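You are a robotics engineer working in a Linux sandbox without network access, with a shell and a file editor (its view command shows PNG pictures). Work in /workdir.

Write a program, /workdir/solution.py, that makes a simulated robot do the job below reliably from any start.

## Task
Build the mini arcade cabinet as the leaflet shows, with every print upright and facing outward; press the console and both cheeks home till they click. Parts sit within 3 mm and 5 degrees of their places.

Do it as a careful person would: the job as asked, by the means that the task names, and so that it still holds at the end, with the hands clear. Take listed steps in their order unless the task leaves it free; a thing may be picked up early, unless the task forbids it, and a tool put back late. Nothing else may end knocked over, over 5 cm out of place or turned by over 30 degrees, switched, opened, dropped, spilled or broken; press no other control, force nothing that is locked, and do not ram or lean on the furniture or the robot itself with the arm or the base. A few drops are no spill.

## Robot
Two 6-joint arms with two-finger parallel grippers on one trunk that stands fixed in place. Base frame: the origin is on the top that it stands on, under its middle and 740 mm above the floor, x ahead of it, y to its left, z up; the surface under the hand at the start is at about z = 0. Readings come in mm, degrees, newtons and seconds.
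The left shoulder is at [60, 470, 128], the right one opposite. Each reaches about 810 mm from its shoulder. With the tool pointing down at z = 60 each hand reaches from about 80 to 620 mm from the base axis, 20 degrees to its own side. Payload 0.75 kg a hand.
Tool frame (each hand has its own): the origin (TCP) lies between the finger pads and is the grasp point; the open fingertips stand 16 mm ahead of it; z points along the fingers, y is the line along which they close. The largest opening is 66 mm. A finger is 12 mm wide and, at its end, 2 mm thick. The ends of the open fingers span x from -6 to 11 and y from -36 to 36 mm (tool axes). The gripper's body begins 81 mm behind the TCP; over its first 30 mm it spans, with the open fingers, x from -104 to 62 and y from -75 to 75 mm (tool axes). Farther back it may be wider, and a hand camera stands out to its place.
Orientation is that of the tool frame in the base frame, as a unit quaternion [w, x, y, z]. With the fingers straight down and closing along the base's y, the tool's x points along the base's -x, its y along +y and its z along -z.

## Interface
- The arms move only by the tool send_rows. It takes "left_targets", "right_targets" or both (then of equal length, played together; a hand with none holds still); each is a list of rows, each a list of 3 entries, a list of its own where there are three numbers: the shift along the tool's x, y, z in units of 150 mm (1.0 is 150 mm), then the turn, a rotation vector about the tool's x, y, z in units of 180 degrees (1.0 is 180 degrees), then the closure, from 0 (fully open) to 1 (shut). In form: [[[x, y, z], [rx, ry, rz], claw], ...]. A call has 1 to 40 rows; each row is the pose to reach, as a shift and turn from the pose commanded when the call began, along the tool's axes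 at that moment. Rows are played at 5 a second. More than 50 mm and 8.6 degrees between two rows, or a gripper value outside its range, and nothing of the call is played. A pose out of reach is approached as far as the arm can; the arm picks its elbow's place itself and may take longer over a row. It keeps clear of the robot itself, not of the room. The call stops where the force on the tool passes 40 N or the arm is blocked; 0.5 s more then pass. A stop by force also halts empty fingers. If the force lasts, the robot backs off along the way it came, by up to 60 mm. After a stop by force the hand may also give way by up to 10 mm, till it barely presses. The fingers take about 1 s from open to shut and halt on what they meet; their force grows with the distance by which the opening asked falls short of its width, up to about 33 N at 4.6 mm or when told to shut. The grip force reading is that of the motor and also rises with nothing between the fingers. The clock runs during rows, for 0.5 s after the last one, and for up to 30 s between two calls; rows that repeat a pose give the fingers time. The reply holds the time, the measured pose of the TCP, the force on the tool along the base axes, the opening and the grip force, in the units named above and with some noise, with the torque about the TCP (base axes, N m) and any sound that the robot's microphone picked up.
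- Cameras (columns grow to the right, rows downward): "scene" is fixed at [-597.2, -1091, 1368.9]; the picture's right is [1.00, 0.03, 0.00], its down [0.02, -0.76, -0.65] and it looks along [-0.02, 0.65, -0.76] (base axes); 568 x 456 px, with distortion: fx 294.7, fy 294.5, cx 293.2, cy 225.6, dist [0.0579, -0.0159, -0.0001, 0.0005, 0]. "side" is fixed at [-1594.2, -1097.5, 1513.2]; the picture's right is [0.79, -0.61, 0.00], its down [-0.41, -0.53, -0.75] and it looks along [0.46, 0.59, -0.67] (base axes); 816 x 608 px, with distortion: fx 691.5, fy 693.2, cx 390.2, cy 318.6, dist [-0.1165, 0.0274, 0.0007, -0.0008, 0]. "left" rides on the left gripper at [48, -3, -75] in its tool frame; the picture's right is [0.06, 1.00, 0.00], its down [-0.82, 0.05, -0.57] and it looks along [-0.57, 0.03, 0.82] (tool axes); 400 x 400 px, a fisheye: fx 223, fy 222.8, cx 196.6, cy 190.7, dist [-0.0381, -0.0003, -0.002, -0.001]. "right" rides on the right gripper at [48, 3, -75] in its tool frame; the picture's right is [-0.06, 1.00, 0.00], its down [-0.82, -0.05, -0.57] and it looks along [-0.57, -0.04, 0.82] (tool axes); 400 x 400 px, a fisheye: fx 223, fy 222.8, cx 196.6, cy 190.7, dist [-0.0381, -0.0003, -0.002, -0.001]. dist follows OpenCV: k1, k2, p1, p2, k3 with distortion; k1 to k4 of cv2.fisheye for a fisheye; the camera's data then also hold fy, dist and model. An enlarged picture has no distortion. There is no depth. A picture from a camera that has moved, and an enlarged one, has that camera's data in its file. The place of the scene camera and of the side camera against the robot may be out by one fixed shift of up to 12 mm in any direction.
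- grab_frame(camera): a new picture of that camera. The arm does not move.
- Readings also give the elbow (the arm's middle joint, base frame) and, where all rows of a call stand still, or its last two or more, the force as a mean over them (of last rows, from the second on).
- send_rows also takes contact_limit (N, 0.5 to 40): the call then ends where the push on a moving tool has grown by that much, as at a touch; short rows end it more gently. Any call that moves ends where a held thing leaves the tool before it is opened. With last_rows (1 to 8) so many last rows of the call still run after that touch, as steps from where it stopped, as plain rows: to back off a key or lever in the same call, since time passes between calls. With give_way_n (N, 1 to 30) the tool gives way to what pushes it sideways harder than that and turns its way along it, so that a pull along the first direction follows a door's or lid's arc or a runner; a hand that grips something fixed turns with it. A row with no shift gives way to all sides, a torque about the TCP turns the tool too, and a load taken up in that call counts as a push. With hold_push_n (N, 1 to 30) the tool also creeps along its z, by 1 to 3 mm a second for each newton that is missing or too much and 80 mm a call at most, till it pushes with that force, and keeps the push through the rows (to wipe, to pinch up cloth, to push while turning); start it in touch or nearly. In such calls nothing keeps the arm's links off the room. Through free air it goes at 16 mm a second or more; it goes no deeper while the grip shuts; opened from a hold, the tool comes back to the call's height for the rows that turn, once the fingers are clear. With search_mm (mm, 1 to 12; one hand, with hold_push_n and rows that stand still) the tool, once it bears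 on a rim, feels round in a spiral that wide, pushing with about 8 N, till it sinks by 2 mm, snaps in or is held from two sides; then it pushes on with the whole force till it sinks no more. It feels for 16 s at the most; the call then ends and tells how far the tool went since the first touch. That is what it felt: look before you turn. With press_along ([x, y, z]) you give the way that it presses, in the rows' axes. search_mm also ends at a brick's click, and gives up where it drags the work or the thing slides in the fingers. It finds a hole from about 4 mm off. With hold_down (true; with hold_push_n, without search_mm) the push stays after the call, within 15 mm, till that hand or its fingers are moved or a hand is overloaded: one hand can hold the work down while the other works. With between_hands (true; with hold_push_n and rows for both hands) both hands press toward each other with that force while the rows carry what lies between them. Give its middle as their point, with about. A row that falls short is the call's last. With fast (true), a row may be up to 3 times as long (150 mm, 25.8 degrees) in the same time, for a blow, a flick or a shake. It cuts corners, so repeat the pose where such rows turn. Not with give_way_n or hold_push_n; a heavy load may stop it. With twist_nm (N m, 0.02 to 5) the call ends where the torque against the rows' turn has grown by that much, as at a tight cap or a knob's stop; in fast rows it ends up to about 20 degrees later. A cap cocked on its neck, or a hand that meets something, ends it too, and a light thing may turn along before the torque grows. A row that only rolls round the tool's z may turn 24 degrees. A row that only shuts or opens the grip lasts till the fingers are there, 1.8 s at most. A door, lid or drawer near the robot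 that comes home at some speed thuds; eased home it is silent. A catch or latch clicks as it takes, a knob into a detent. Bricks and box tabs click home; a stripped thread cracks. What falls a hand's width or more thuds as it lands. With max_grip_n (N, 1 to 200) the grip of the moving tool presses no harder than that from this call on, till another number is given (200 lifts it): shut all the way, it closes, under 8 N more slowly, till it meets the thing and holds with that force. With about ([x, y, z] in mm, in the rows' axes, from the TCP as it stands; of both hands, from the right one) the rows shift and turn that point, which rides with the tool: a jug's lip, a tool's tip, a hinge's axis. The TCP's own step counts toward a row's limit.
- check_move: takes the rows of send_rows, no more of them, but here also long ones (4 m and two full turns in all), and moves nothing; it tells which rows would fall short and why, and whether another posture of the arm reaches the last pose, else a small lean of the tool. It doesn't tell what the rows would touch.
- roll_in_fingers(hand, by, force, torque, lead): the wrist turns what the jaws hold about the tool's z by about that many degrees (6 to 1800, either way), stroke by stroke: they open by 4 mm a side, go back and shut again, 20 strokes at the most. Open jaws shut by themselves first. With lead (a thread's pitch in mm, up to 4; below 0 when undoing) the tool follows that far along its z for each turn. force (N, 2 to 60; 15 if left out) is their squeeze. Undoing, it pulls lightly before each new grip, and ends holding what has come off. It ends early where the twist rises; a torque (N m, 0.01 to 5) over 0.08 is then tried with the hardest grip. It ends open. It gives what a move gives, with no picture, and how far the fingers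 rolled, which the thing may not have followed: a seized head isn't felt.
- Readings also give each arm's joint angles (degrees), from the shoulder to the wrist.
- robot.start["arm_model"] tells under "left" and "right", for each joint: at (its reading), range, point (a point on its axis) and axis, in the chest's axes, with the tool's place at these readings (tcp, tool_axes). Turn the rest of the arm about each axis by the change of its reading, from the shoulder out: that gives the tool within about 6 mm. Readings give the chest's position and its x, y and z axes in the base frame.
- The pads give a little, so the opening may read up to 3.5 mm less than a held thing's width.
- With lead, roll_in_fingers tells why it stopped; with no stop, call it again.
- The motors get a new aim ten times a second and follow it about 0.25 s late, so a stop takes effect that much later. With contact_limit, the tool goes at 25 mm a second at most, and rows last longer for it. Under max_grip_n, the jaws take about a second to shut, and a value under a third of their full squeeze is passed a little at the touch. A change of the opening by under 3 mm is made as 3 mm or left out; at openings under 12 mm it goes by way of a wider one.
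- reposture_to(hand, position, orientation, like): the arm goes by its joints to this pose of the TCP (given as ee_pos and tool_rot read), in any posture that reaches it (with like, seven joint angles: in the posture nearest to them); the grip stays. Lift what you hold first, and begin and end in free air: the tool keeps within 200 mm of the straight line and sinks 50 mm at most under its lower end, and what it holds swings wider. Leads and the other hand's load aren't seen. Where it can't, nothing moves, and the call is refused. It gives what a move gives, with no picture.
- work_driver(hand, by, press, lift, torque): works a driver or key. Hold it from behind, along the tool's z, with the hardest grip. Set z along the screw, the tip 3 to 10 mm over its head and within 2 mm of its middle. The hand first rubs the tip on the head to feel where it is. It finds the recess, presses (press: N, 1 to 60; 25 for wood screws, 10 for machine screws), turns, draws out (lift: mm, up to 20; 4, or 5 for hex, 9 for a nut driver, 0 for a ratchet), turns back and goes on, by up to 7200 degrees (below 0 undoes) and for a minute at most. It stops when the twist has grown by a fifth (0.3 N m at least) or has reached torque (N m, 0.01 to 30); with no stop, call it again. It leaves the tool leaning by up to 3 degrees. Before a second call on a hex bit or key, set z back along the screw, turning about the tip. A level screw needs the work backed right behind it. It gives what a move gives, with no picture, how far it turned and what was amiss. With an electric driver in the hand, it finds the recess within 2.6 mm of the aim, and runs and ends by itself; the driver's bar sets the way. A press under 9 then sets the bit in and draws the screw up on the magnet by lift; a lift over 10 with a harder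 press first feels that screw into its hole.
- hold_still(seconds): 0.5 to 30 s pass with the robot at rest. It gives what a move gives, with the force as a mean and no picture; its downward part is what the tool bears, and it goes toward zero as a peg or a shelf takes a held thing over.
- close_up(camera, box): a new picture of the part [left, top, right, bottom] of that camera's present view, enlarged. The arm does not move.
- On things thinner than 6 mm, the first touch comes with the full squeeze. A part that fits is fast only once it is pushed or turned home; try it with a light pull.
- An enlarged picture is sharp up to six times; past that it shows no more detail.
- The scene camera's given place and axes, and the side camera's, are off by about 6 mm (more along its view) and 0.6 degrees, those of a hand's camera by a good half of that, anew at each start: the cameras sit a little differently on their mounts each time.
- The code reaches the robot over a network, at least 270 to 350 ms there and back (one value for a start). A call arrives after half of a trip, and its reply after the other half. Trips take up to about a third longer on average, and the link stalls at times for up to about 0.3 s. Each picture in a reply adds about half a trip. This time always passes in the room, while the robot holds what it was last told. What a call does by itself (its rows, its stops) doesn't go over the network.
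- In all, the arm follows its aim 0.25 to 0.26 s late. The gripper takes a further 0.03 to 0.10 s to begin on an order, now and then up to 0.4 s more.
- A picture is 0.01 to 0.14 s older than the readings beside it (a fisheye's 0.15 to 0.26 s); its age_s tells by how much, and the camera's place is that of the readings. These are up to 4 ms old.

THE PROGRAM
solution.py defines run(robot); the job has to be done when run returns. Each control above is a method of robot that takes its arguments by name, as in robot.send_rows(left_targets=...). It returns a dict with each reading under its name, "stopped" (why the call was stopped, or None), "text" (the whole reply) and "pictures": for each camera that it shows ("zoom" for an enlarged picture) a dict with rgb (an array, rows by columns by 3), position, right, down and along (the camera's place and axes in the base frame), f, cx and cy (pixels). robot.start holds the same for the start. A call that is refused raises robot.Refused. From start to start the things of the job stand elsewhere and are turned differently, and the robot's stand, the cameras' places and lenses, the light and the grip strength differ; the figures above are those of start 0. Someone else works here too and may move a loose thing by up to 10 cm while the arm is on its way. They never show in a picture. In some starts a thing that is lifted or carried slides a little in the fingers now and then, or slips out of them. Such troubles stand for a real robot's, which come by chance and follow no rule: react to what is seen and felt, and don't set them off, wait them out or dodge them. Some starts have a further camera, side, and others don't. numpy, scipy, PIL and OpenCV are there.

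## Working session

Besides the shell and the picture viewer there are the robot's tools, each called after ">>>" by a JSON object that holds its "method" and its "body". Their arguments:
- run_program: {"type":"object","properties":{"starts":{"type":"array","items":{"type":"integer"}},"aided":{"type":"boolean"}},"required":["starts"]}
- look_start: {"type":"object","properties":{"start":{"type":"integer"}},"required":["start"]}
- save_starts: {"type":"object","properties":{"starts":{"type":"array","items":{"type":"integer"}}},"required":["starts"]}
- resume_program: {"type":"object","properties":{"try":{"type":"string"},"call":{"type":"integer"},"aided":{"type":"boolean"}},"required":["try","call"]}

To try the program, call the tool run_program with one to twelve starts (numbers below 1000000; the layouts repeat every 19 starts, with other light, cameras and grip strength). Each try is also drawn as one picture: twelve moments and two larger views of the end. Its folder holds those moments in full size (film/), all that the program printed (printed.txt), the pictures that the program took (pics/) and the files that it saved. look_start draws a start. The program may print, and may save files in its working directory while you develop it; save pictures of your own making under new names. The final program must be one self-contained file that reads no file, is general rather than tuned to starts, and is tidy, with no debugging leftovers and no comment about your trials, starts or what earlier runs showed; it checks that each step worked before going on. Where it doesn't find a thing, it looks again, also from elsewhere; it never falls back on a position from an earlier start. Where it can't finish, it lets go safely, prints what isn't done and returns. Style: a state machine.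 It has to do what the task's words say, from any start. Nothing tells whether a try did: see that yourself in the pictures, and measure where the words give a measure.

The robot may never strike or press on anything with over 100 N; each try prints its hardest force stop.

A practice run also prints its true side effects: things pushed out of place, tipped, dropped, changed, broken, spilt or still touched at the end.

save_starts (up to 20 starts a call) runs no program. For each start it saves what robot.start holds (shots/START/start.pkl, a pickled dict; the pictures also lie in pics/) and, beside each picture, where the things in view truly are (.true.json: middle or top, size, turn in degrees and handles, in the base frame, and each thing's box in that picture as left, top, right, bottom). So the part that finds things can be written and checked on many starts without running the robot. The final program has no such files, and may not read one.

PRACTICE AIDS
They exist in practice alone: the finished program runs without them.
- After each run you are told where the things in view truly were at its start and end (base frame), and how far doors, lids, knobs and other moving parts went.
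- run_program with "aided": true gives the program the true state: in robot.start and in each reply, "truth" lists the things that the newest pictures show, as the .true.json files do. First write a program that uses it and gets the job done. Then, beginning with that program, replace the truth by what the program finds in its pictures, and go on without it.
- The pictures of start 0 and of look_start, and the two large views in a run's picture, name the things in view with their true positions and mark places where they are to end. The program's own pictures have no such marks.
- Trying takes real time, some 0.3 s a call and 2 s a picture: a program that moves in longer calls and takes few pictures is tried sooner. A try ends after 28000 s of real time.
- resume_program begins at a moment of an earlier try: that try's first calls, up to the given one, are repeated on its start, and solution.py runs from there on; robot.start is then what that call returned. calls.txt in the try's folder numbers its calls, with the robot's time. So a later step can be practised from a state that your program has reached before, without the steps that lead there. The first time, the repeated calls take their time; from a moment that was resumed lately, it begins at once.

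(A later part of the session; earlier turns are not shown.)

```bash
cd /workdir; cat src/c_vision.py src/d_estimate.py
```

```text
# --------------------------------------------------------------------------
# Fitting shapes to the edges in a picture.
# --------------------------------------------------------------------------


class Picture:
    """A picture with its lens. Points are given in the camera's frame."""

    def __init__(self, data):
        self.rgb = np.asarray(data["rgb"], np.float32)
        self.smooth = cv2.GaussianBlur(self.rgb, (0, 0), 0.6)
        self.size = np.array(self.rgb.shape[1::-1])
        self.focal = np.array([data["f"], data.get("fy", data["f"])])
        self.centre = np.array([data["cx"], data["cy"]])
        self.fisheye = np.asarray(data["dist"]) if data.get("model") == "fisheye" else None
        u, _, vt = np.linalg.svd(np.array([data["right"], data["down"], data["along"]], float).T)
        self.stated = pose(u @ vt, data["position"])

    def project(self, points):
        if self.fisheye is None:
            return self.centre + self.focal * points[..., :2] / np.maximum(points[..., 2:], 1e-3)
        radius = np.linalg.norm(points[..., :2], axis=-1, keepdims=True) + 1e-9
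        angle = np.minimum(np.arctan2(radius, points[..., 2:]), 1.5)
        return self.centre + self.focal * self._bend(angle) * points[..., :2] / radius

    def _bend(self, angle):
        return angle * np.polyval([*self.fisheye[::-1], 1], angle * angle)

    def rays(self, pixels):
        flat = (pixels - self.centre) / self.focal
        if self.fisheye is None:
            return unit(np.c_[flat, np.ones(len(flat))])
        angles = np.linspace(0, 1.5, 60)
        angle = np.interp(np.linalg.norm(flat, axis=1), self._bend(angles), angles)
        return np.c_[unit(flat) * np.sin(angle)[:, None], np.cos(angle)]

    def shows(self, points, margin=3):
        pixels = self.project(points)
        inside = ((pixels > margin) & (pixels < self.size - 1 - margin)).all(-1)
        return inside & (unit(points)[..., 2] > (0.1 if self.fisheye is None else 0.53))

    def sample(self, pixels):
        pixels = np.asarray(pixels, np.float32)
        return cv2.remap(self.smooth, pixels[..., 0], pixels[..., 1], cv2.INTER_LINEAR, borderMode=cv2.BORDER_REPLICATE)


def trace(scene, rays, up):
    """Depth and colour along rays into a scene of (shape, pose) pairs; NaN colours where nothing is met."""
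    depth, colours = np.full(len(rays), np.inf), np.full((len(rays), 3), np.nan)
    for shape, frame in scene:
        shape.cast(frame, rays, depth, colours, up)
    return depth, colours


def tone(colours):
    return np.log(colours + 14)


class Edges:
    """The visible outline points of one shape and the picture's edges across each of them."""

    STEP = 0.5

    def __init__(self, picture, scene, index, up, most=700):
        shape, frame = scene[index]
        self.picture = picture
        chosen = np.flatnonzero(picture.shows(carry(frame, shape.points)))
        points = carry(frame, shape.points[chosen])
        seen = trace(scene, unit(points), up)[0] > np.linalg.norm(points, axis=1) - 0.4
        chosen = chosen[seen]
        chosen = chosen[np.linspace(0, len(chosen) - 1, min(len(chosen), 2 * most)).astype(int)]
        points, ways = carry(frame, shape.points[chosen]), shape.ways[chosen] @ frame[:3, :3].T
        pixels = picture.project(points)
        along = unit(picture.project(points + 0.05 * ways) - pixels)
        sideways = np.cross(unit(points), ways)
        clear = np.linalg.norm(sideways, axis=1) > 0.12
        sideways = unit(sideways)
        across = (picture.project(points + 0.05 * sideways) - pixels) / 0.05
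        across -= along * (across * along).sum(1, keepdims=True)
        scale = np.linalg.norm(across, axis=1) + 1e-9

        offsets = np.array([-2.4, -0.5, 0.5, 2.4])[:, None, None]
        rays = unit(points + offsets * sideways / scale[:, None]).reshape(-1, 3)
        depth, colours = trace(scene, rays, up)
        depth, tones = np.minimum(depth, 1e4).reshape(4, -1), tone(colours).reshape(4, -1, 3)
        guess = np.where(np.isnan(tones), tone(np.array(TABLE, float)), tones)
        shadow = 0.1 * np.clip((depth[1] - depth[2]) / 5, -1, 1) * (abs(depth[1] - depth[2]) > 3)
        step = guess[2] - guess[1] + shadow[:, None]
        open_side = np.isnan(tones[1:3, :, 0])
        contrast = np.maximum(np.linalg.norm(step, axis=1), 0.4 * (open_side[0] != open_side[1]))
        clutter = np.linalg.norm(guess[0] - guess[1], axis=1) + np.linalg.norm(guess[3] - guess[2], axis=1)
        keep = np.flatnonzero(clear & (contrast > 0.12) & (clutter < 0.9 * contrast))
        keep = keep[np.linspace(0, len(keep) - 1, min(len(keep), most)).astype(int)]

        self.count = len(keep)
        self.chosen = chosen[keep]
        self.pixels, self.along, self.across, self.scale = pixels[keep], along[keep], unit(across[keep]), scale[keep]
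        self.step, self.sides = step[keep], tones[1:3, keep]
        self.weight = np.clip(contrast[keep] / 0.6, 0.25, 1) * np.where(clutter[keep] > 0.2, 0.4, 1)
        normal = sideways[keep] @ frame[:3, :3]
        self.rows = self.scale[:, None] * np.c_[normal, np.cross(shape.points[self.chosen], normal) * RAD]

    def search(self, reach):
        """Lists, for each offset across a point, the nearest matching edge and its strength."""
        half = int(reach / self.STEP) + 1
        offsets = np.arange(-half - 4, half + 5) * self.STEP
        line = self.pixels[:, None] + offsets[:, None] * self.across[:, None]
        profile = sum(self.picture.sample(line + k * self.along[:, None]) for k in (-1.3, 0, 1.3)) / 3
        before, after = tone(profile[:, :-8]), tone(profile[:, 8:])
        wanted = np.broadcast_to(self.step[:, None], before.shape)
        wanted = np.where(np.isnan(self.sides[0])[:, None], self.sides[1][:, None] - before, wanted)
        wanted = np.where(np.isnan(self.sides[1])[:, None], after - self.sides[0][:, None], wanted)
        size = np.linalg.norm(wanted, axis=2) + 1e-6
        found = after - before
        agreement = (found * wanted).sum(2) / size
        likeness = np.clip(agreement / (np.linalg.norm(found, axis=2) + 1e-6), 0, 1)
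        strength = np.clip(agreement / np.clip(0.55 * size, 0.14, 0.8), 0, 1) * np.minimum(1, 1.3 * likeness)
        slope = ((profile[:, 6:-2] - profile[:, 2:-6]) * wanted).sum(2) / size
        left, mid, right = slope[:, :-2], slope[:, 1:-1], slope[:, 2:]
        strength = strength[:, 1:-1]
        highest = cv2.dilate(slope.astype(np.float32), np.ones((1, 9), np.uint8))[:, 1:-1]
        peak = (mid > left) & (mid >= right) & (strength > 0.3) & (mid > 0.7 * highest) & (mid > 2)
        self.offsets = offsets[5:-5]
        place = self.offsets + self.STEP * 0.5 * (left - right) / np.minimum(left - 2 * mid + right, -1e-6)
        columns = np.arange(peak.shape[1])
        last = np.maximum.accumulate(np.where(peak, columns, -9999), 1)
        following = np.minimum.accumulate(np.where(peak, columns, 9999)[:, ::-1], 1)[:, ::-1]
        nearest = np.clip(np.where(columns - last < following - columns, last, following), 0, len(columns) - 1)
        self.place = np.take_along_axis(np.where(peak, place, 1e3), nearest, 1)
        self.strength = np.take_along_axis(np.where(peak, strength, 0), nearest, 1) * self.weight[:, None]

    def match(self, twists, width):
        """For each twist of the shape: where each point's edge is, and how much it counts."""
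        moved = twists @ self.rows.T
        columns = np.clip(((moved - self.offsets[0]) / self.STEP).round().astype(int), 0, len(self.offsets) - 1)
        points = np.arange(self.count)
        place = self.place[points, columns]
        return place, self.strength[points, columns] / (1 + ((place - moved) / width) ** 2) ** 2

    def align(self, mean, spread, reach, rng):
        """The likeliest twist under a Gaussian prior, what the edges tell of it, and the share that match."""
        self.search(reach)
        prior = np.linalg.inv(spread)
        noise = 14 * (0.3 ** 2 + (0.13 * self.scale) ** 2)
        tight = 1.0 + 0.25 * np.median(self.scale)
        twists = np.array([np.zeros(6), mean])

        def merit(width):
            away = twists - mean
            return self.match(twists, width)[1].sum(1) / self.weight.sum() - 0.004 * (away @ prior * away).sum(1)

        widths = [2 * tight, 1.5 * tight, tight, tight]
        if reach > 5:
            draws = rng.standard_normal((900, 6)) * rng.uniform(0.3, 1.4, (900, 1))
            twists = np.r_[twists, mean + draws @ np.linalg.cholesky(spread).T]
            twists = twists[np.r_[0, np.argsort(-merit(max(reach / 5, 2 * tight)))[:30]]]
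            widths = [max(reach / k, 2 * tight) for k in (3, 4, 6, 9)] + widths
        pairs = (self.rows[:, :, None] * self.rows[:, None]).reshape(-1, 36)
        for width in widths:
            place, weight = self.match(twists, width)
            weight = weight / noise * min(1, 2 * tight / width) ** 2
            told = (weight @ pairs).reshape(-1, 6, 6)
            pull = (weight * place) @ self.rows
            twists = np.linalg.solve(told + prior, (pull + prior @ mean)[..., None])[..., 0]
        best = merit(1.5 * tight).argmax()
        share = self.match(twists[best][None], 1.5 * tight)[1].sum() / self.weight.sum()
        return twists[best], told[best], pull[best], share


def stray_share(picture, scene, up):
    """The share of a scene's first shape that shows marks where it should be plain."""
    shape, frame = scene[0]
    pixels = np.clip(picture.project(carry(frame, shape.corners)), 0, picture.size - 1)
    pixels = np.stack(np.meshgrid(*np.linspace(pixels.min(0), pixels.max(0), 64).T), -1).reshape(-1, 2)
    rays = picture.rays(pixels)
    depth, colours = trace(scene[:1], rays, up)
    own = np.isfinite(colours[:, 0]) & (depth <= trace(scene[1:], rays, up)[0])
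    seen, faces = tone(picture.sample(pixels[None])[0])[own], colours[own].sum(1)
    strays = [abs(seen[faces == face] - np.median(seen[faces == face], axis=0)).max(1) > 0.35 for face in set(faces)]
    return np.concatenate(strays).mean() if strays else 1.0


def fit_scene(picture, scene, spread, up, least=0.3):
    """Moves the first shapes of a scene onto the picture's edges.

    spread is the joint covariance of their twists. Returns their poses, the information that the
    picture holds on their twists, and for each the share of its outline that was found.
    """
    rng = np.random.default_rng(0)
    count = len(spread) // 6
    starts, scene = [frame for _, frame in scene[:count]], list(scene)
    unsettled = np.full(count, np.inf)
    for _ in range(5):
        mean = np.concatenate([pose_twist(inverse(scene[k][1]) @ starts[k]) for k in range(count)])
        left, information, shares = spread.copy(), np.zeros_like(spread), [0.0] * count
        for k in range(count):
            own = slice(6 * k, 6 * k + 6)
            edges = Edges(picture, scene, k, up)
            if edges.count < 12:
                unsettled[k] = 0
                continue
            doubt = np.sqrt(np.percentile((edges.rows @ left[own, own] * edges.rows).sum(1), 90))
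            offset = np.percentile(abs(edges.rows @ mean[own]), 90)
            reach = np.clip(min(3 * doubt + offset + 2, 3 + unsettled[k]), 4, 45)
            twist, told, pull, shares[k] = edges.align(mean[own], left[own, own], reach, rng)
            unsettled[k] = np.percentile(abs(edges.rows @ twist), 90)
            if shares[k] < least and unsettled[k] < 6:
                continue
            information[own, own] = told * (shares[k] >= least)
            gain = left[:, own] @ np.linalg.inv(np.eye(6) + told @ left[own, own])
            change = gain @ (pull - told @ mean[own])
            if shares[k] >= least:
                mean, left = mean + change, left - gain @ told @ left[own]
                left = (left + left.T) / 2
            for j in range(count):
                part = slice(6 * j, 6 * j + 6)
                if j == k or np.isinf(unsettled[j]):
                    move = twist if j == k else mean[part].copy()
                    scene[j] = (scene[j][0], scene[j][1] @ twist_pose(move))
                    mean[part] -= move
        if unsettled.max() < 1.0:
            break
    frames = [scene[k][1] @ twist_pose(mean[6 * k:6 * k + 6]) for k in range(count)]
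    return frames, information, shares


# --------------------------------------------------------------------------
# Searching a picture for a thing by its colours.
# --------------------------------------------------------------------------


def tints(colours, table=TABLE):
    """Lightness and hue (from blue to yellow) against the table's, with little left of shading."""
    tones = tone(colours * np.divide(TABLE, table)) - tone(np.array(TABLE))
    hue = np.interp(tones @ [0.5, 0.5, -1], [-0.42, -0.12, 0.2, 0.6], [-1, 0, 0, 1])
    hue *= np.interp(tones.max(-1), [-1.35, -0.95], [0, 1])
    lightness = np.interp(tones.mean(-1), [-0.68, -0.45, -0.2, 0.1], [-0.9, -0.3, -0.2, 0.1])
    return np.stack([lightness - abs(hue) * (lightness + 0.3), hue], -1).astype(np.float32)


def tint_map(picture, camera, others):
    """A picture's tints, with NaN where other things hide the table."""
    columns, rows = np.meshgrid(*[np.arange(2, size, 4) for size in picture.size])
    rays = picture.rays(np.c_[columns.ravel(), rows.ravel()])
    hidden = np.isfinite(trace(others, rays, camera[2, :3])[0]) | ~picture.shows(rays, 0)
    x, y, _ = carry(camera, rays * camera[2, 3] / np.maximum(-rays @ camera[2, :3], 0.01)[:, None]).T
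    colours = picture.smooth[rows.ravel(), columns.ravel()][~hidden & (abs(x - 190) < 200) & (abs(y) < 450)]
    lightness = colours.sum(1)
    table = np.median(colours[lightness >= np.median(lightness)], axis=0) if len(colours) else TABLE
    out = cv2.GaussianBlur(tints(picture.smooth, table), (0, 0), 0.8)
    hidden = cv2.dilate(hidden.reshape(rows.shape).astype(np.uint8), np.ones((3, 3)))
    out[cv2.resize(hidden, tuple(picture.size), interpolation=cv2.INTER_NEAREST) > 0] = np.nan
    return out


def likeness(seen, expected):
    """How much of a pattern of tints each row of samples repeats. NaN samples are hidden."""
    shown = (~np.isnan(seen[..., 0])).astype(np.float32)
    count = shown.sum(-1, keepdims=True) + 1e-6

    def mismatch(lightness, hue, leeway):
        shade = np.clip((lightness * shown).sum(-1, keepdims=True) / count, -leeway, leeway)
        return ((abs(lightness - shade) + abs(hue)) * shown).sum(-1) + 1e-3

    wrong = mismatch(*np.moveaxis(np.nan_to_num(seen - expected), -1, 0), 0.2)
    return (1 - wrong / mismatch(*expected.T, 1)) * np.minimum(shown.mean(-1) / 0.7, 1)


def pattern(group, up, cells):
    """Points on and round a group of (shape, pose) pairs as a camera sees it on the table, with their tints."""
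    corners = np.vstack([carry(frame, shape.corners) for shape, frame in group])
    ahead = unit(corners.mean(0))
    flat = corners / (corners @ ahead)[:, None] - ahead
    axes = np.linalg.svd(flat - flat.mean(0), full_matrices=False)[2][:2]
    low, high = (flat @ axes.T).min(0), (flat @ axes.T).max(0)
    ticks = np.linspace(low - 0.14 * (high - low), high + 0.14 * (high - low), cells)
    rays = unit(ahead + np.stack(np.meshgrid(*ticks.T), -1).reshape(-1, 2) @ axes)
    depth, colours = trace(group, rays, up)
    met = np.isfinite(depth)
    near = cv2.dilate(met.reshape(cells, cells).astype(np.uint8), np.ones((3, 3)), iterations=cells // 7).ravel() > 0
    depth[~met], colours[np.isnan(colours[:, 0])] = np.linalg.norm(corners.mean(0)), TABLE
    return (rays * depth[:, None])[near], tints(colours[near])


def search(picture, camera, group, others, around, reach):
    """Where on the table a group of (shape, pose) pairs may stand: (likeness, pose) pairs, the best first."""
    seen = tint_map(picture, camera, others)

    def best_near(x, y, yaw, span, step, cells):
        place = inverse(camera) @ flat_pose(x, y, 2, yaw)
        points, expected = pattern([(shape, place @ frame) for shape, frame in group], camera[2, :3], cells)
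        ticks = np.linspace(-span, span, round(2 * span / step) + 1)
        moves = np.stack(np.meshgrid(ticks, ticks, [0]), -1).reshape(-1, 3)
        slides = picture.project(points.mean(0) + moves @ camera[:3, :3]) - picture.project(points.mean(0))
        pixels = picture.project(points).astype(np.float32) + slides[:, None].astype(np.float32)
        scores = likeness(cv2.remap(seen, pixels, None, cv2.INTER_NEAREST, borderValue=[np.nan] * 2), expected)
        return scores.max(), shift(*moves[scores.argmax()]) @ camera @ place

    step = 4 + 0.1 * group[0][0].half[:2].min()
    tiles = np.arange(-(reach // 80), reach // 80 + 1) * 80
    coarse = [best_near(x, y, yaw, 40, step, 14) for x in around[0] + tiles for y in around[1] + tiles
              if -50 < x < 430 and picture.shows(carry(inverse(camera), (x, y, 0)), -20) for yaw in range(0, 360, 18)]
    found = []
    for _, place in sorted(coarse, key=lambda entry: -entry[0])[:80]:
        if len(found) < 8 and all(max(apart(place, other)) > 30 for _, other in found):
            for span in (1.5, 0.6):
                finer = [best_near(*place[:2, 3], yaw_of(place) + 3 * span * more, span * step, span * step / 3, 21)
                         for more in range(-2, 3)]
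                score, place = max(finer, key=lambda entry: entry[0])
            found.append((score, place))
    return sorted(found, key=lambda entry: -entry[0])


# --------------------------------------------------------------------------
# The arms' kinematics.
# --------------------------------------------------------------------------

UPPER_ARM, FOREARM, HAND_LENGTH = 305.9, 300.0, 199.8
JOINT_AXES = (2, 1, 1, 2, 1, 2)
LINK_LENGTHS = (0, UPPER_ARM, FOREARM, 0, 0, HAND_LENGTH)
JOINT_RANGES = np.array([(-170, 170), (-30, 79), (21, 150), (-165, 165), (14, 122), (-171, 171)])


def link_frames(shoulder, joints):
    """The frame at the end of each link, the tool's last, for one posture or many."""
    joints = np.asarray(joints, float) * RAD
    frames = [shift(*shoulder)]
    for k, (axis, length) in enumerate(zip(JOINT_AXES, LINK_LENGTHS)):
        a, b = (axis + 1) % 3, (axis + 2) % 3
        joint = np.tile(np.eye(4), joints.shape[:-1] + (1, 1))
        joint[..., a, a] = joint[..., b, b] = np.cos(joints[..., k])
        joint[..., b, a] = np.sin(joints[..., k])
        joint[..., a, b] = -joint[..., b, a]
        frames.append(frames[-1] @ joint @ shift(z=length))
    return frames[1:]


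def solve_joints(shoulder, tool):
    """The elbow-up posture for one tool pose or many. Out of reach, the elbow comes out straight."""
    x, y, z = (tool[..., :3, 3] - HAND_LENGTH * tool[..., :3, 2] - shoulder).T
    elbow = np.arccos(np.clip((x * x + y * y + z * z - UPPER_ARM ** 2 - FOREARM ** 2) / (2 * UPPER_ARM * FOREARM), -1, 1))
    lean = np.arctan2(np.hypot(x, y), z) - np.arctan2(FOREARM * np.sin(elbow), UPPER_ARM + FOREARM * np.cos(elbow))
    joints = np.stack([np.arctan2(y, x), lean, elbow] + [0 * x] * 3, -1) / RAD
    wrist = link_frames(shoulder, joints)[2][..., :3, :3].swapaxes(-1, -2) @ tool[..., :3, :3]
    joints[..., 3] = np.arctan2(wrist[..., 1, 2], wrist[..., 0, 2]) / RAD
    joints[..., 4] = np.arccos(np.clip(wrist[..., 2, 2], -1, 1)) / RAD
    joints[..., 5] = np.arctan2(wrist[..., 2, 1], -wrist[..., 2, 0]) / RAD
    return joints


def within_range(joints, margin=0.0):
    return ((joints > JOINT_RANGES[:, 0] + margin) & (joints < JOINT_RANGES[:, 1] - margin)).all(-1)


# --------------------------------------------------------------------------
# The estimate: one Kalman filter over a tree of frames. It holds the errors
# of the joints and of the camera mounts together with the parts' poses.
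# --------------------------------------------------------------------------


def doubt(across, height, tilt, spin):
    """The covariance of a twist from its standard deviations."""
    return np.diag(np.square([across, across, height, tilt, tilt, spin], dtype=float))


NUDGE, SHOVE = doubt(2, 1, 1.2, 1.5), doubt(6, 6, 3, 4)


class Frame:
    """A pose in a parent frame (the base frame if there is none), with six unknowns in the filter."""

    def __init__(self, estimate, parent, local, spread, shape=None):
        self.estimate, self.shape = estimate, shape
        self.slot = estimate.add(self)
        self.put(parent, local, spread)

    def put(self, parent, local, spread):
        """Forgets what was known of this frame."""
        self.parent, self.local = parent, local
        self.estimate.spread[self.slot] = self.estimate.spread[:, self.slot] = 0
        self.loosen(spread)

    def loosen(self, spread):
        self.estimate.spread[self.slot, self.slot] += spread

    def unsettle(self, twist):
        """Allows for a move by about this twist."""
        self.loosen(NUDGE + np.outer(twist, twist))

    def fade(self, keep, spread):
        """Lets a passing error decay toward none."""
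        self.local = twist_pose(keep * pose_twist(self.local))
        self.estimate.spread[self.slot] *= keep
        self.estimate.spread[:, self.slot] *= keep
        self.loosen((1 - keep ** 2) * spread)

    def place(self):
        return self.parent.place() @ self.local if self.parent else self.local

    def place_in(self, other):
        return inverse(other.place()) @ self.place() if other else self.place()

    def gradient(self):
        """How the unknowns move this frame, as a twist of the base frame."""
        rows = self.parent.gradient() if self.parent else np.zeros((6, len(self.estimate.spread)))
        rows[:, self.slot] = adjoint(self.place())
        return rows

    def gradient_in(self, other):
        """How the unknowns move this frame against another, as a twist of its own."""
        return adjoint(inverse(self.place())) @ (self.gradient() - (other.gradient() if other else 0))

    def correct(self, change):
        self.local = self.local @ twist_pose(change)


class Thing(Frame):
    """A thing on the table. While it is not found, it lies far below."""

    def __init__(self, estimate, name, shape):
        super().__init__(estimate, None, np.eye(4), NUDGE, shape)
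        self.name = name
        self.forget()

    def forget(self):
        self.put(None, shift(z=-1e4), NUDGE)

    def middle(self):
        return carry(self.place(), self.shape.middle)

    def riders(self):
        return [frame for frame in self.estimate.frames if frame.parent is self]

    def unsettle(self, twist):
        if isinstance(self.parent, Thing):
            self.parent.unsettle(adjoint(self.local) @ twist)
        else:
            super().unsettle(twist)


class Linkage(Frame):
    """The end of an arm. Its unknowns are the offsets of the joints' readings."""

    def __init__(self, estimate, shoulder):
        super().__init__(estimate, shoulder, np.eye(4), np.diag(np.square([0.7, 0.7, 0.7, 2.5, 1.0, 2.5])))
        self.joints, self.offsets = np.zeros(6), np.zeros(6)

    def read(self, joints):
        self.joints = joints
        self.correct(0)

    def gradient(self):
        rows = self.parent.gradient()
        starts = [np.eye(4)] + link_frames((0, 0, 0), self.joints + self.offsets)
        rows[:, self.slot] = np.transpose([adjoint(self.parent.place() @ start)[:, 3 + axis]
                                           for start, axis in zip(starts, JOINT_AXES)])
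        return rows

    def correct(self, change):
        self.offsets = self.offsets + change
        self.local = link_frames((0, 0, 0), self.joints + self.offsets)[-1]


Sighting = namedtuple("Sighting", "pose beyond noise share")
SEEN, SURE = 0.45, 0.58


class Estimate:
    SHAPE_ERROR = doubt(0.12, 0.12, 0.12, 0.08)

    def __init__(self):
        self.frames, self.spread = [], np.zeros((0, 0))

    def add(self, frame):
        self.frames.append(frame)
        self.spread = np.pad(self.spread, (0, 6))
        return slice(len(self.spread) - 6, len(self.spread))

    def scene(self, camera, first=()):
        """All shapes with their poses in a camera's frame, the given ones first."""
        rest = [frame for frame in self.frames if frame.shape and frame not in first]
        return [(frame.shape, inverse(camera) @ frame.place()) for frame in [*first, *rest]]

    def measure(self, camera, picture, frames, slack=NUDGE):
        """For each frame: its pose in the camera by this picture alone, its covariance and the share of outline found."""
        rows = np.vstack([frame.gradient_in(camera) for frame in frames])
        spread = rows @ self.spread @ rows.T + np.kron(np.eye(len(frames)), slack)
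        scene = self.scene(camera.place(), frames)
        poses, information, shares = fit_scene(picture, scene, spread, camera.place()[2, :3])
        moves = np.concatenate([pose_twist(inverse(start) @ end) for (_, start), end in zip(scene, poses)])
        held_back = np.linalg.solve(spread, moves).reshape(-1, 6)
        sightings = {}
        for k, frame in enumerate(frames):
            noise = np.linalg.inv(information[6 * k:6 * k + 6, 6 * k:6 * k + 6] + np.eye(6) / 15 ** 2)
            sightings[frame] = Sighting(poses[k], noise @ held_back[k], noise + self.SHAPE_ERROR, shares[k])
        return sightings

    @staticmethod
    def miss(camera, frame, sighting):
        return pose_twist(inverse(frame.place_in(camera)) @ sighting.pose) + sighting.beyond

    def surprises(self, camera, frame, sighting):
        """Whether a frame is sighted where it can only be if it has moved."""
        rows, miss = frame.gradient_in(camera), self.miss(camera, frame, sighting)
        return miss @ np.linalg.solve(rows @ self.spread @ rows.T + sighting.noise, miss) > 35

    def absorb(self, camera, sightings):
        """Corrects all unknowns by the sightings."""
        sightings = {frame: sighting for frame, sighting in sightings.items() if sighting.share >= SEEN}
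        if not sightings:
            return
        for frame, sighting in sightings.items():
            if self.surprises(camera, frame, sighting):
                LOG("   surprise", getattr(frame, "name", "finger"), self.miss(camera, frame, sighting))
                frame.unsettle(self.miss(camera, frame, sighting))
        noise = block_diag(*[sighting.noise for sighting in sightings.values()])
        applied = np.zeros(len(self.spread))
        for _ in range(3):
            rows = np.vstack([frame.gradient_in(camera) for frame in sightings])
            gain = np.linalg.solve(rows @ self.spread @ rows.T + noise, rows @ self.spread).T
            misses = np.concatenate([self.miss(camera, *entry) for entry in sightings.items()])
            change = gain @ (misses + rows @ applied) - applied
            applied += change
            for frame in self.frames:
                frame.correct(change[frame.slot])
        self.spread = self.spread - gain @ rows @ self.spread
        self.spread = (self.spread + self.spread.T) / 2
```

```bash
cd /workdir; cat src/e_arms.py
```

```text
# --------------------------------------------------------------------------
# Moving the arms.
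# --------------------------------------------------------------------------

FINGERTIPS = shift(3.5, 0, 16)
WIDEST = 66.0
HAND_BALLS = np.array([(0, y, -96, 27) for y in (-54, -20, 20, 54)]
                      + [(0, 0, z, 42) for z in (-125, -165, -200)]
                      + [(-80, 0, -108, 32), (-70, 0, -135, 36), (50, 0, -84, 19), (40, 0, -105, 22)], float)
FINGER_BALLS = np.array([(0, 2, 13, 3), (7, 2, 13, 3), (-2, 5, 2, 5), (8, 5, 2, 5), (-5, 8, -12, 8), (8, 8, -12, 8),
                         (-9, 13, -30, 11), (9, 13, -30, 11), (-15, 17, -57, 17), (13, 17, -57, 17)], float)


class Trouble(Exception):
    """A step did not work; the message says what was seen or felt."""


class Arm:
    FLEX = doubt(0.35, 0.35, 0.15, 0.15)
    PLAY = np.array([0.08, 0.5, 0.3, 0.08, 0.1, 0.1])
    STIFFNESS = np.array([13.1, 80.7, 69.1, 3.2, 11.3, 3.2])
    NEAR_ENOUGH = np.array([0.015, 0.04, 0.04, 0.35, 0.35, 0.3])

    def __init__(self, bench, name):
        self.bench, self.name = bench, name
        estimate, start = bench.estimate, bench.robot.start
        self.shoulder = np.array([60.0, 470.0 if name == "left" else -470.0, 128.0])
        self.linkage = Linkage(estimate, Frame(estimate, None, shift(*self.shoulder), doubt(1, 0.5, 0.15, 0.1)))
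        self.tool = Frame(estimate, self.linkage, np.eye(4), self.FLEX, hand_shape())
        self.fingers = [Frame(estimate, self.tool, np.eye(4), doubt(0.2, 0.2, 0.1, 0.1), finger_shape(side))
                        for side in (-1, 1)]
        self.read(start)
        self.lens = Picture(start["pictures"][name])
        self.camera = Frame(estimate, self.tool, inverse(self.reading) @ self.lens.stated, doubt(2.5, 4.5, 0.3, 0.3))
        self.command, self.opening = self.reading, WIDEST
        self.sag, self.way = np.zeros(6), np.zeros(6)
        self.load = None

    def read(self, reply):
        w, x, y, z = reply[self.name + "_tool_rot"]
        self.reading = pose(Rotation.from_quat([x, y, z, w]).as_matrix(), reply[self.name + "_ee_pos"])
        self.width, self.force = reply[self.name + "_width"], np.array(reply[self.name + "_ft_force"])
        self.torque = np.array(reply[self.name + "_ft_torque"])
        joints = solve_joints(self.shoulder, self.reading)
        self.tool.fade(0.99 * np.exp(-np.linalg.norm(joints - self.joints) / 30), self.FLEX)
        self.linkage.read(joints)
        for side, finger in zip((-1, 1), self.fingers):
            finger.local = shift(y=side * self.width / 2)

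    @property
    def joints(self):
        return self.linkage.joints

    @property
    def push(self):
        """The downward push by the shoulder's torque alone, in which the other joints' friction does not show."""
        lever = (self.reading[:3, 3] - self.shoulder) / 1000
        axis = np.cross(lever, UP)
        return (np.cross(lever, self.force) + self.torque) @ axis / (axis @ axis)

    def joints_for(self, tool):
        """The joint readings at which the tool truly has this pose (or these poses)."""
        return solve_joints(np.zeros(3), inverse(self.linkage.parent.place()) @ tool) - self.linkage.offsets

    def balls(self, joints, width=None, loaded=True):
        """Centres and radii of balls that cover the arm and its load in each of these postures."""
        frames = link_frames(self.shoulder, np.atleast_2d(joints) + self.linkage.offsets)
        finger = FINGER_BALLS + [0, (self.width if width is None else width) / 2, 0, 0]
        balls = np.r_[HAND_BALLS, finger, finger * [1, -1, 1, 1]]
        if self.load and loaded:
            points = carry(self.load.local, self.load.shape.lattice)
            balls = np.r_[balls, np.c_[points, np.zeros(len(points))]]
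        hand = balls[:, :3] @ frames[-1][:, :3, :3].swapaxes(1, 2) + frames[-1][:, None, :3, 3]
        elbow, wrist = frames[1][:, None, :3, 3], frames[2][:, None, :3, 3]
        forearm = elbow + np.linspace(0, 0.86, 7)[:, None] * (wrist - elbow)
        return np.concatenate([hand, forearm], 1), np.r_[balls[:, 3], np.full(7, 38)]

    def send(self, poses):
        """Plays tool poses as rows."""
        for first in range(0, len(poses), 40):
            chunk = poses[first:first + 40]
            twists = [pose_twist(inverse(self.command) @ tool) for tool in chunk]
            closure = float(1 - self.opening / WIDEST)
            rows = [[(twist[:3] / 150).tolist(), (twist[3:] / 180).tolist(), closure] for twist in twists]
            stopped = self.bench.call("send_rows", **{self.name + "_targets": rows})["stopped"]
            self.command = self.reading if stopped else chunk[-1]
            if stopped:
                raise Trouble(f"the {self.name} arm was stopped: {stopped}")

    def drive(self, aims, stride=30.0, rest=0):
        """Commands the joints through these postures, at most stride mm a row."""
        corners = [solve_joints(self.shoulder, self.command), *aims]
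        poses = []
        for a, b in zip(corners, corners[1:]):
            fine = link_frames(self.shoulder, np.linspace(a, b, 13))[-1]
            longest = np.max([apart(*pair) for pair in zip(fine, fine[1:])], axis=0) * 12
            count = int(max(longest / (stride, min(stride / 3, 8)))) + 1
            poses += list(link_frames(self.shoulder, np.linspace(a, b, count + 1)[1:])[-1])
        self.send(poses + poses[-1:] * rest)

    def move(self, *postures, stride=30.0, rest=0):
        """Goes through postures in free air, leading each joint by its sag and its friction."""
        if not within_range(np.array(postures)).all():
            raise Trouble(f"a place is out of the {self.name} arm's reach")
        changes = np.diff([self.joints, *postures], axis=0)
        ways = np.sign(changes) * (abs(changes) > self.NEAR_ENOUGH)
        self.drive(np.add(postures, self.sag) + ways * self.PLAY, stride, rest)
        lag = link_frames(self.shoulder, postures[-1])[-1][:2, 3] - self.reading[:2, 3]
        if self.push > 10 or np.linalg.norm(lag) > 15:
            raise Trouble(f"the {self.name} hand met something on its way")
        self.sag = np.clip(self.sag + postures[-1] - self.joints, -1.8, 1.8)

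    def step_toward(self, point, goal):
        """The posture that brings a point of the tool to its goal with as few sticky joints as can be."""
        change = self.joints_for(goal @ inverse(point)) - self.joints
        posture = self.joints + change * (abs(change) > self.NEAR_ENOUGH)
        trials = posture + self.linkage.offsets + np.eye(4, 6, -1) / 10
        places = (self.linkage.parent.place() @ link_frames((0, 0, 0), trials)[-1] @ point)[:, :3, 3]
        slopes = (places[1:] - places[0]).T * 10
        posture[:3] += np.linalg.solve(slopes, goal[:3, 3] - places[0])
        rising = np.linalg.solve(slopes, UP)
        if abs(self.joints[1] - posture[1]) < abs(rising[1]):
            posture[:3] += rising * (self.joints[1] - posture[1]) / rising[1]
        return posture

    def settle(self, point, goal, across=1.0, height=2.0, angle=1.0, tries=8):
        """Corrects until a point of the tool rests at its goal."""
        for _ in range(tries):
            now = self.tool.place() @ point
            miss = goal[:3, 3] - now[:3, 3]
            LOG("   settle", miss, turn_vector(goal[:3, :3] @ now[:3, :3].T), self.sag)
            if np.hypot(*miss[:2]) < across and abs(miss[2]) < height and apart(now, goal)[1] < angle:
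                return True
            self.move(self.step_toward(point, goal), stride=6)
        return False

    def slide(self, tool, stride=10.0):
        """Goes to a tool pose along a straight line."""
        start = self.tool.place()
        shares = np.linspace(0, 1, int(apart(start, tool)[0] / 25) + 2)[1:]
        self.move(*[self.joints_for(between(start, tool, share)) for share in shares], stride=stride)

    def offset(self, point, goal):
        """Where a point of the tool is against its goal, as a twist in the goal's axes."""
        return pose_twist(inverse(goal) @ self.tool.place() @ point)

    def steer(self, point, goal, sink):
        """One small step that leads a point of the tool onto the goal's z axis and down it. Returns how far it sank."""
        offset = self.offset(point, goal)
        spin = -0.3 * (offset[3:] - np.clip(offset[3:], -0.6, 0.6))
        step = twist_pose(np.r_[-0.7 * np.clip(offset[:2], -4, 4), -sink, spin])
        self.send([self.command @ point @ step @ inverse(point)])
        LOG("   steer", self.offset(point, goal), self.force, self.push, float(sink))
        return offset[2] - self.offset(point, goal)[2]

    def lower(self, point, goal, height, stride):
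        """Steers a point of the tool down to a height over its goal. Returns False if something holds it up."""
        lag = 0.0
        while (left := self.offset(point, goal)[2] - height) > 0:
            sink = min(stride, max(left / 2, 1.3))
            lag = max(0.0, 0.95 * lag + sink - self.steer(point, goal, sink))
            if lag > 2 and self.push > 6:
                return False
        return True

    def press(self, point, done):
        """Pushes straight down at a point of the tool, harder step by step till done() holds, then eases off."""
        start = solve_joints(self.shoulder, self.command)
        trials = self.joints + self.linkage.offsets + np.eye(7, 6, -1) / 10
        heights = (link_frames(self.shoulder, trials)[-1] @ point)[:, 2, 3]
        give = (heights[0] - heights[1:]) * 10 / self.STIFFNESS
        for force in range(3, 34, 3):
            if done() or np.linalg.norm(self.force) > 35:
                break
            self.drive([start + force * give], stride=2.5)
            LOG("   press", force, (self.tool.place() @ point)[:3, 3], turn_vector((self.tool.place() @ point)[:3, :3]), self.force, 10 * (solve_joints(self.shoulder, self.command) - self.joints))
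        self.drive([start], stride=8)

    def set_jaws(self, opening):
        self.opening = min(opening, WIDEST)
        self.send([self.command] * 2)

    def fix_command(self):
        """Gives the present pose as an absolute command, so that later rows count from a known one."""
        x, y, z, w = Rotation.from_matrix(self.reading[:3, :3]).as_quat()
        self.command = self.reading
        self.bench.call("reposture_to", hand=self.name, position=self.reading[:3, 3].tolist(), orientation=[w, x, y, z],
                        like=self.bench.reply[self.name + "_joint angles"])

    def picture(self, middle=None, radius=None):
        """The hand camera's whole view, or an enlargement of a ball in the base frame."""
        self.bench.freshen()
        if middle is None:
            return Picture(self.bench.robot.grab_frame(camera=self.name)["pictures"][self.name])
        point = carry(inverse(self.camera.place()), middle)
        half = np.clip(self.lens.focal[0] * np.arctan(radius / np.linalg.norm(point)), 34, 150)
        centre = np.clip(self.lens.project(point), half, self.lens.size - half)
        corners = np.r_[centre - half, centre + half].tolist()
        return Picture(self.bench.robot.close_up(camera=self.name, box=corners)["pictures"]["zoom"])
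```

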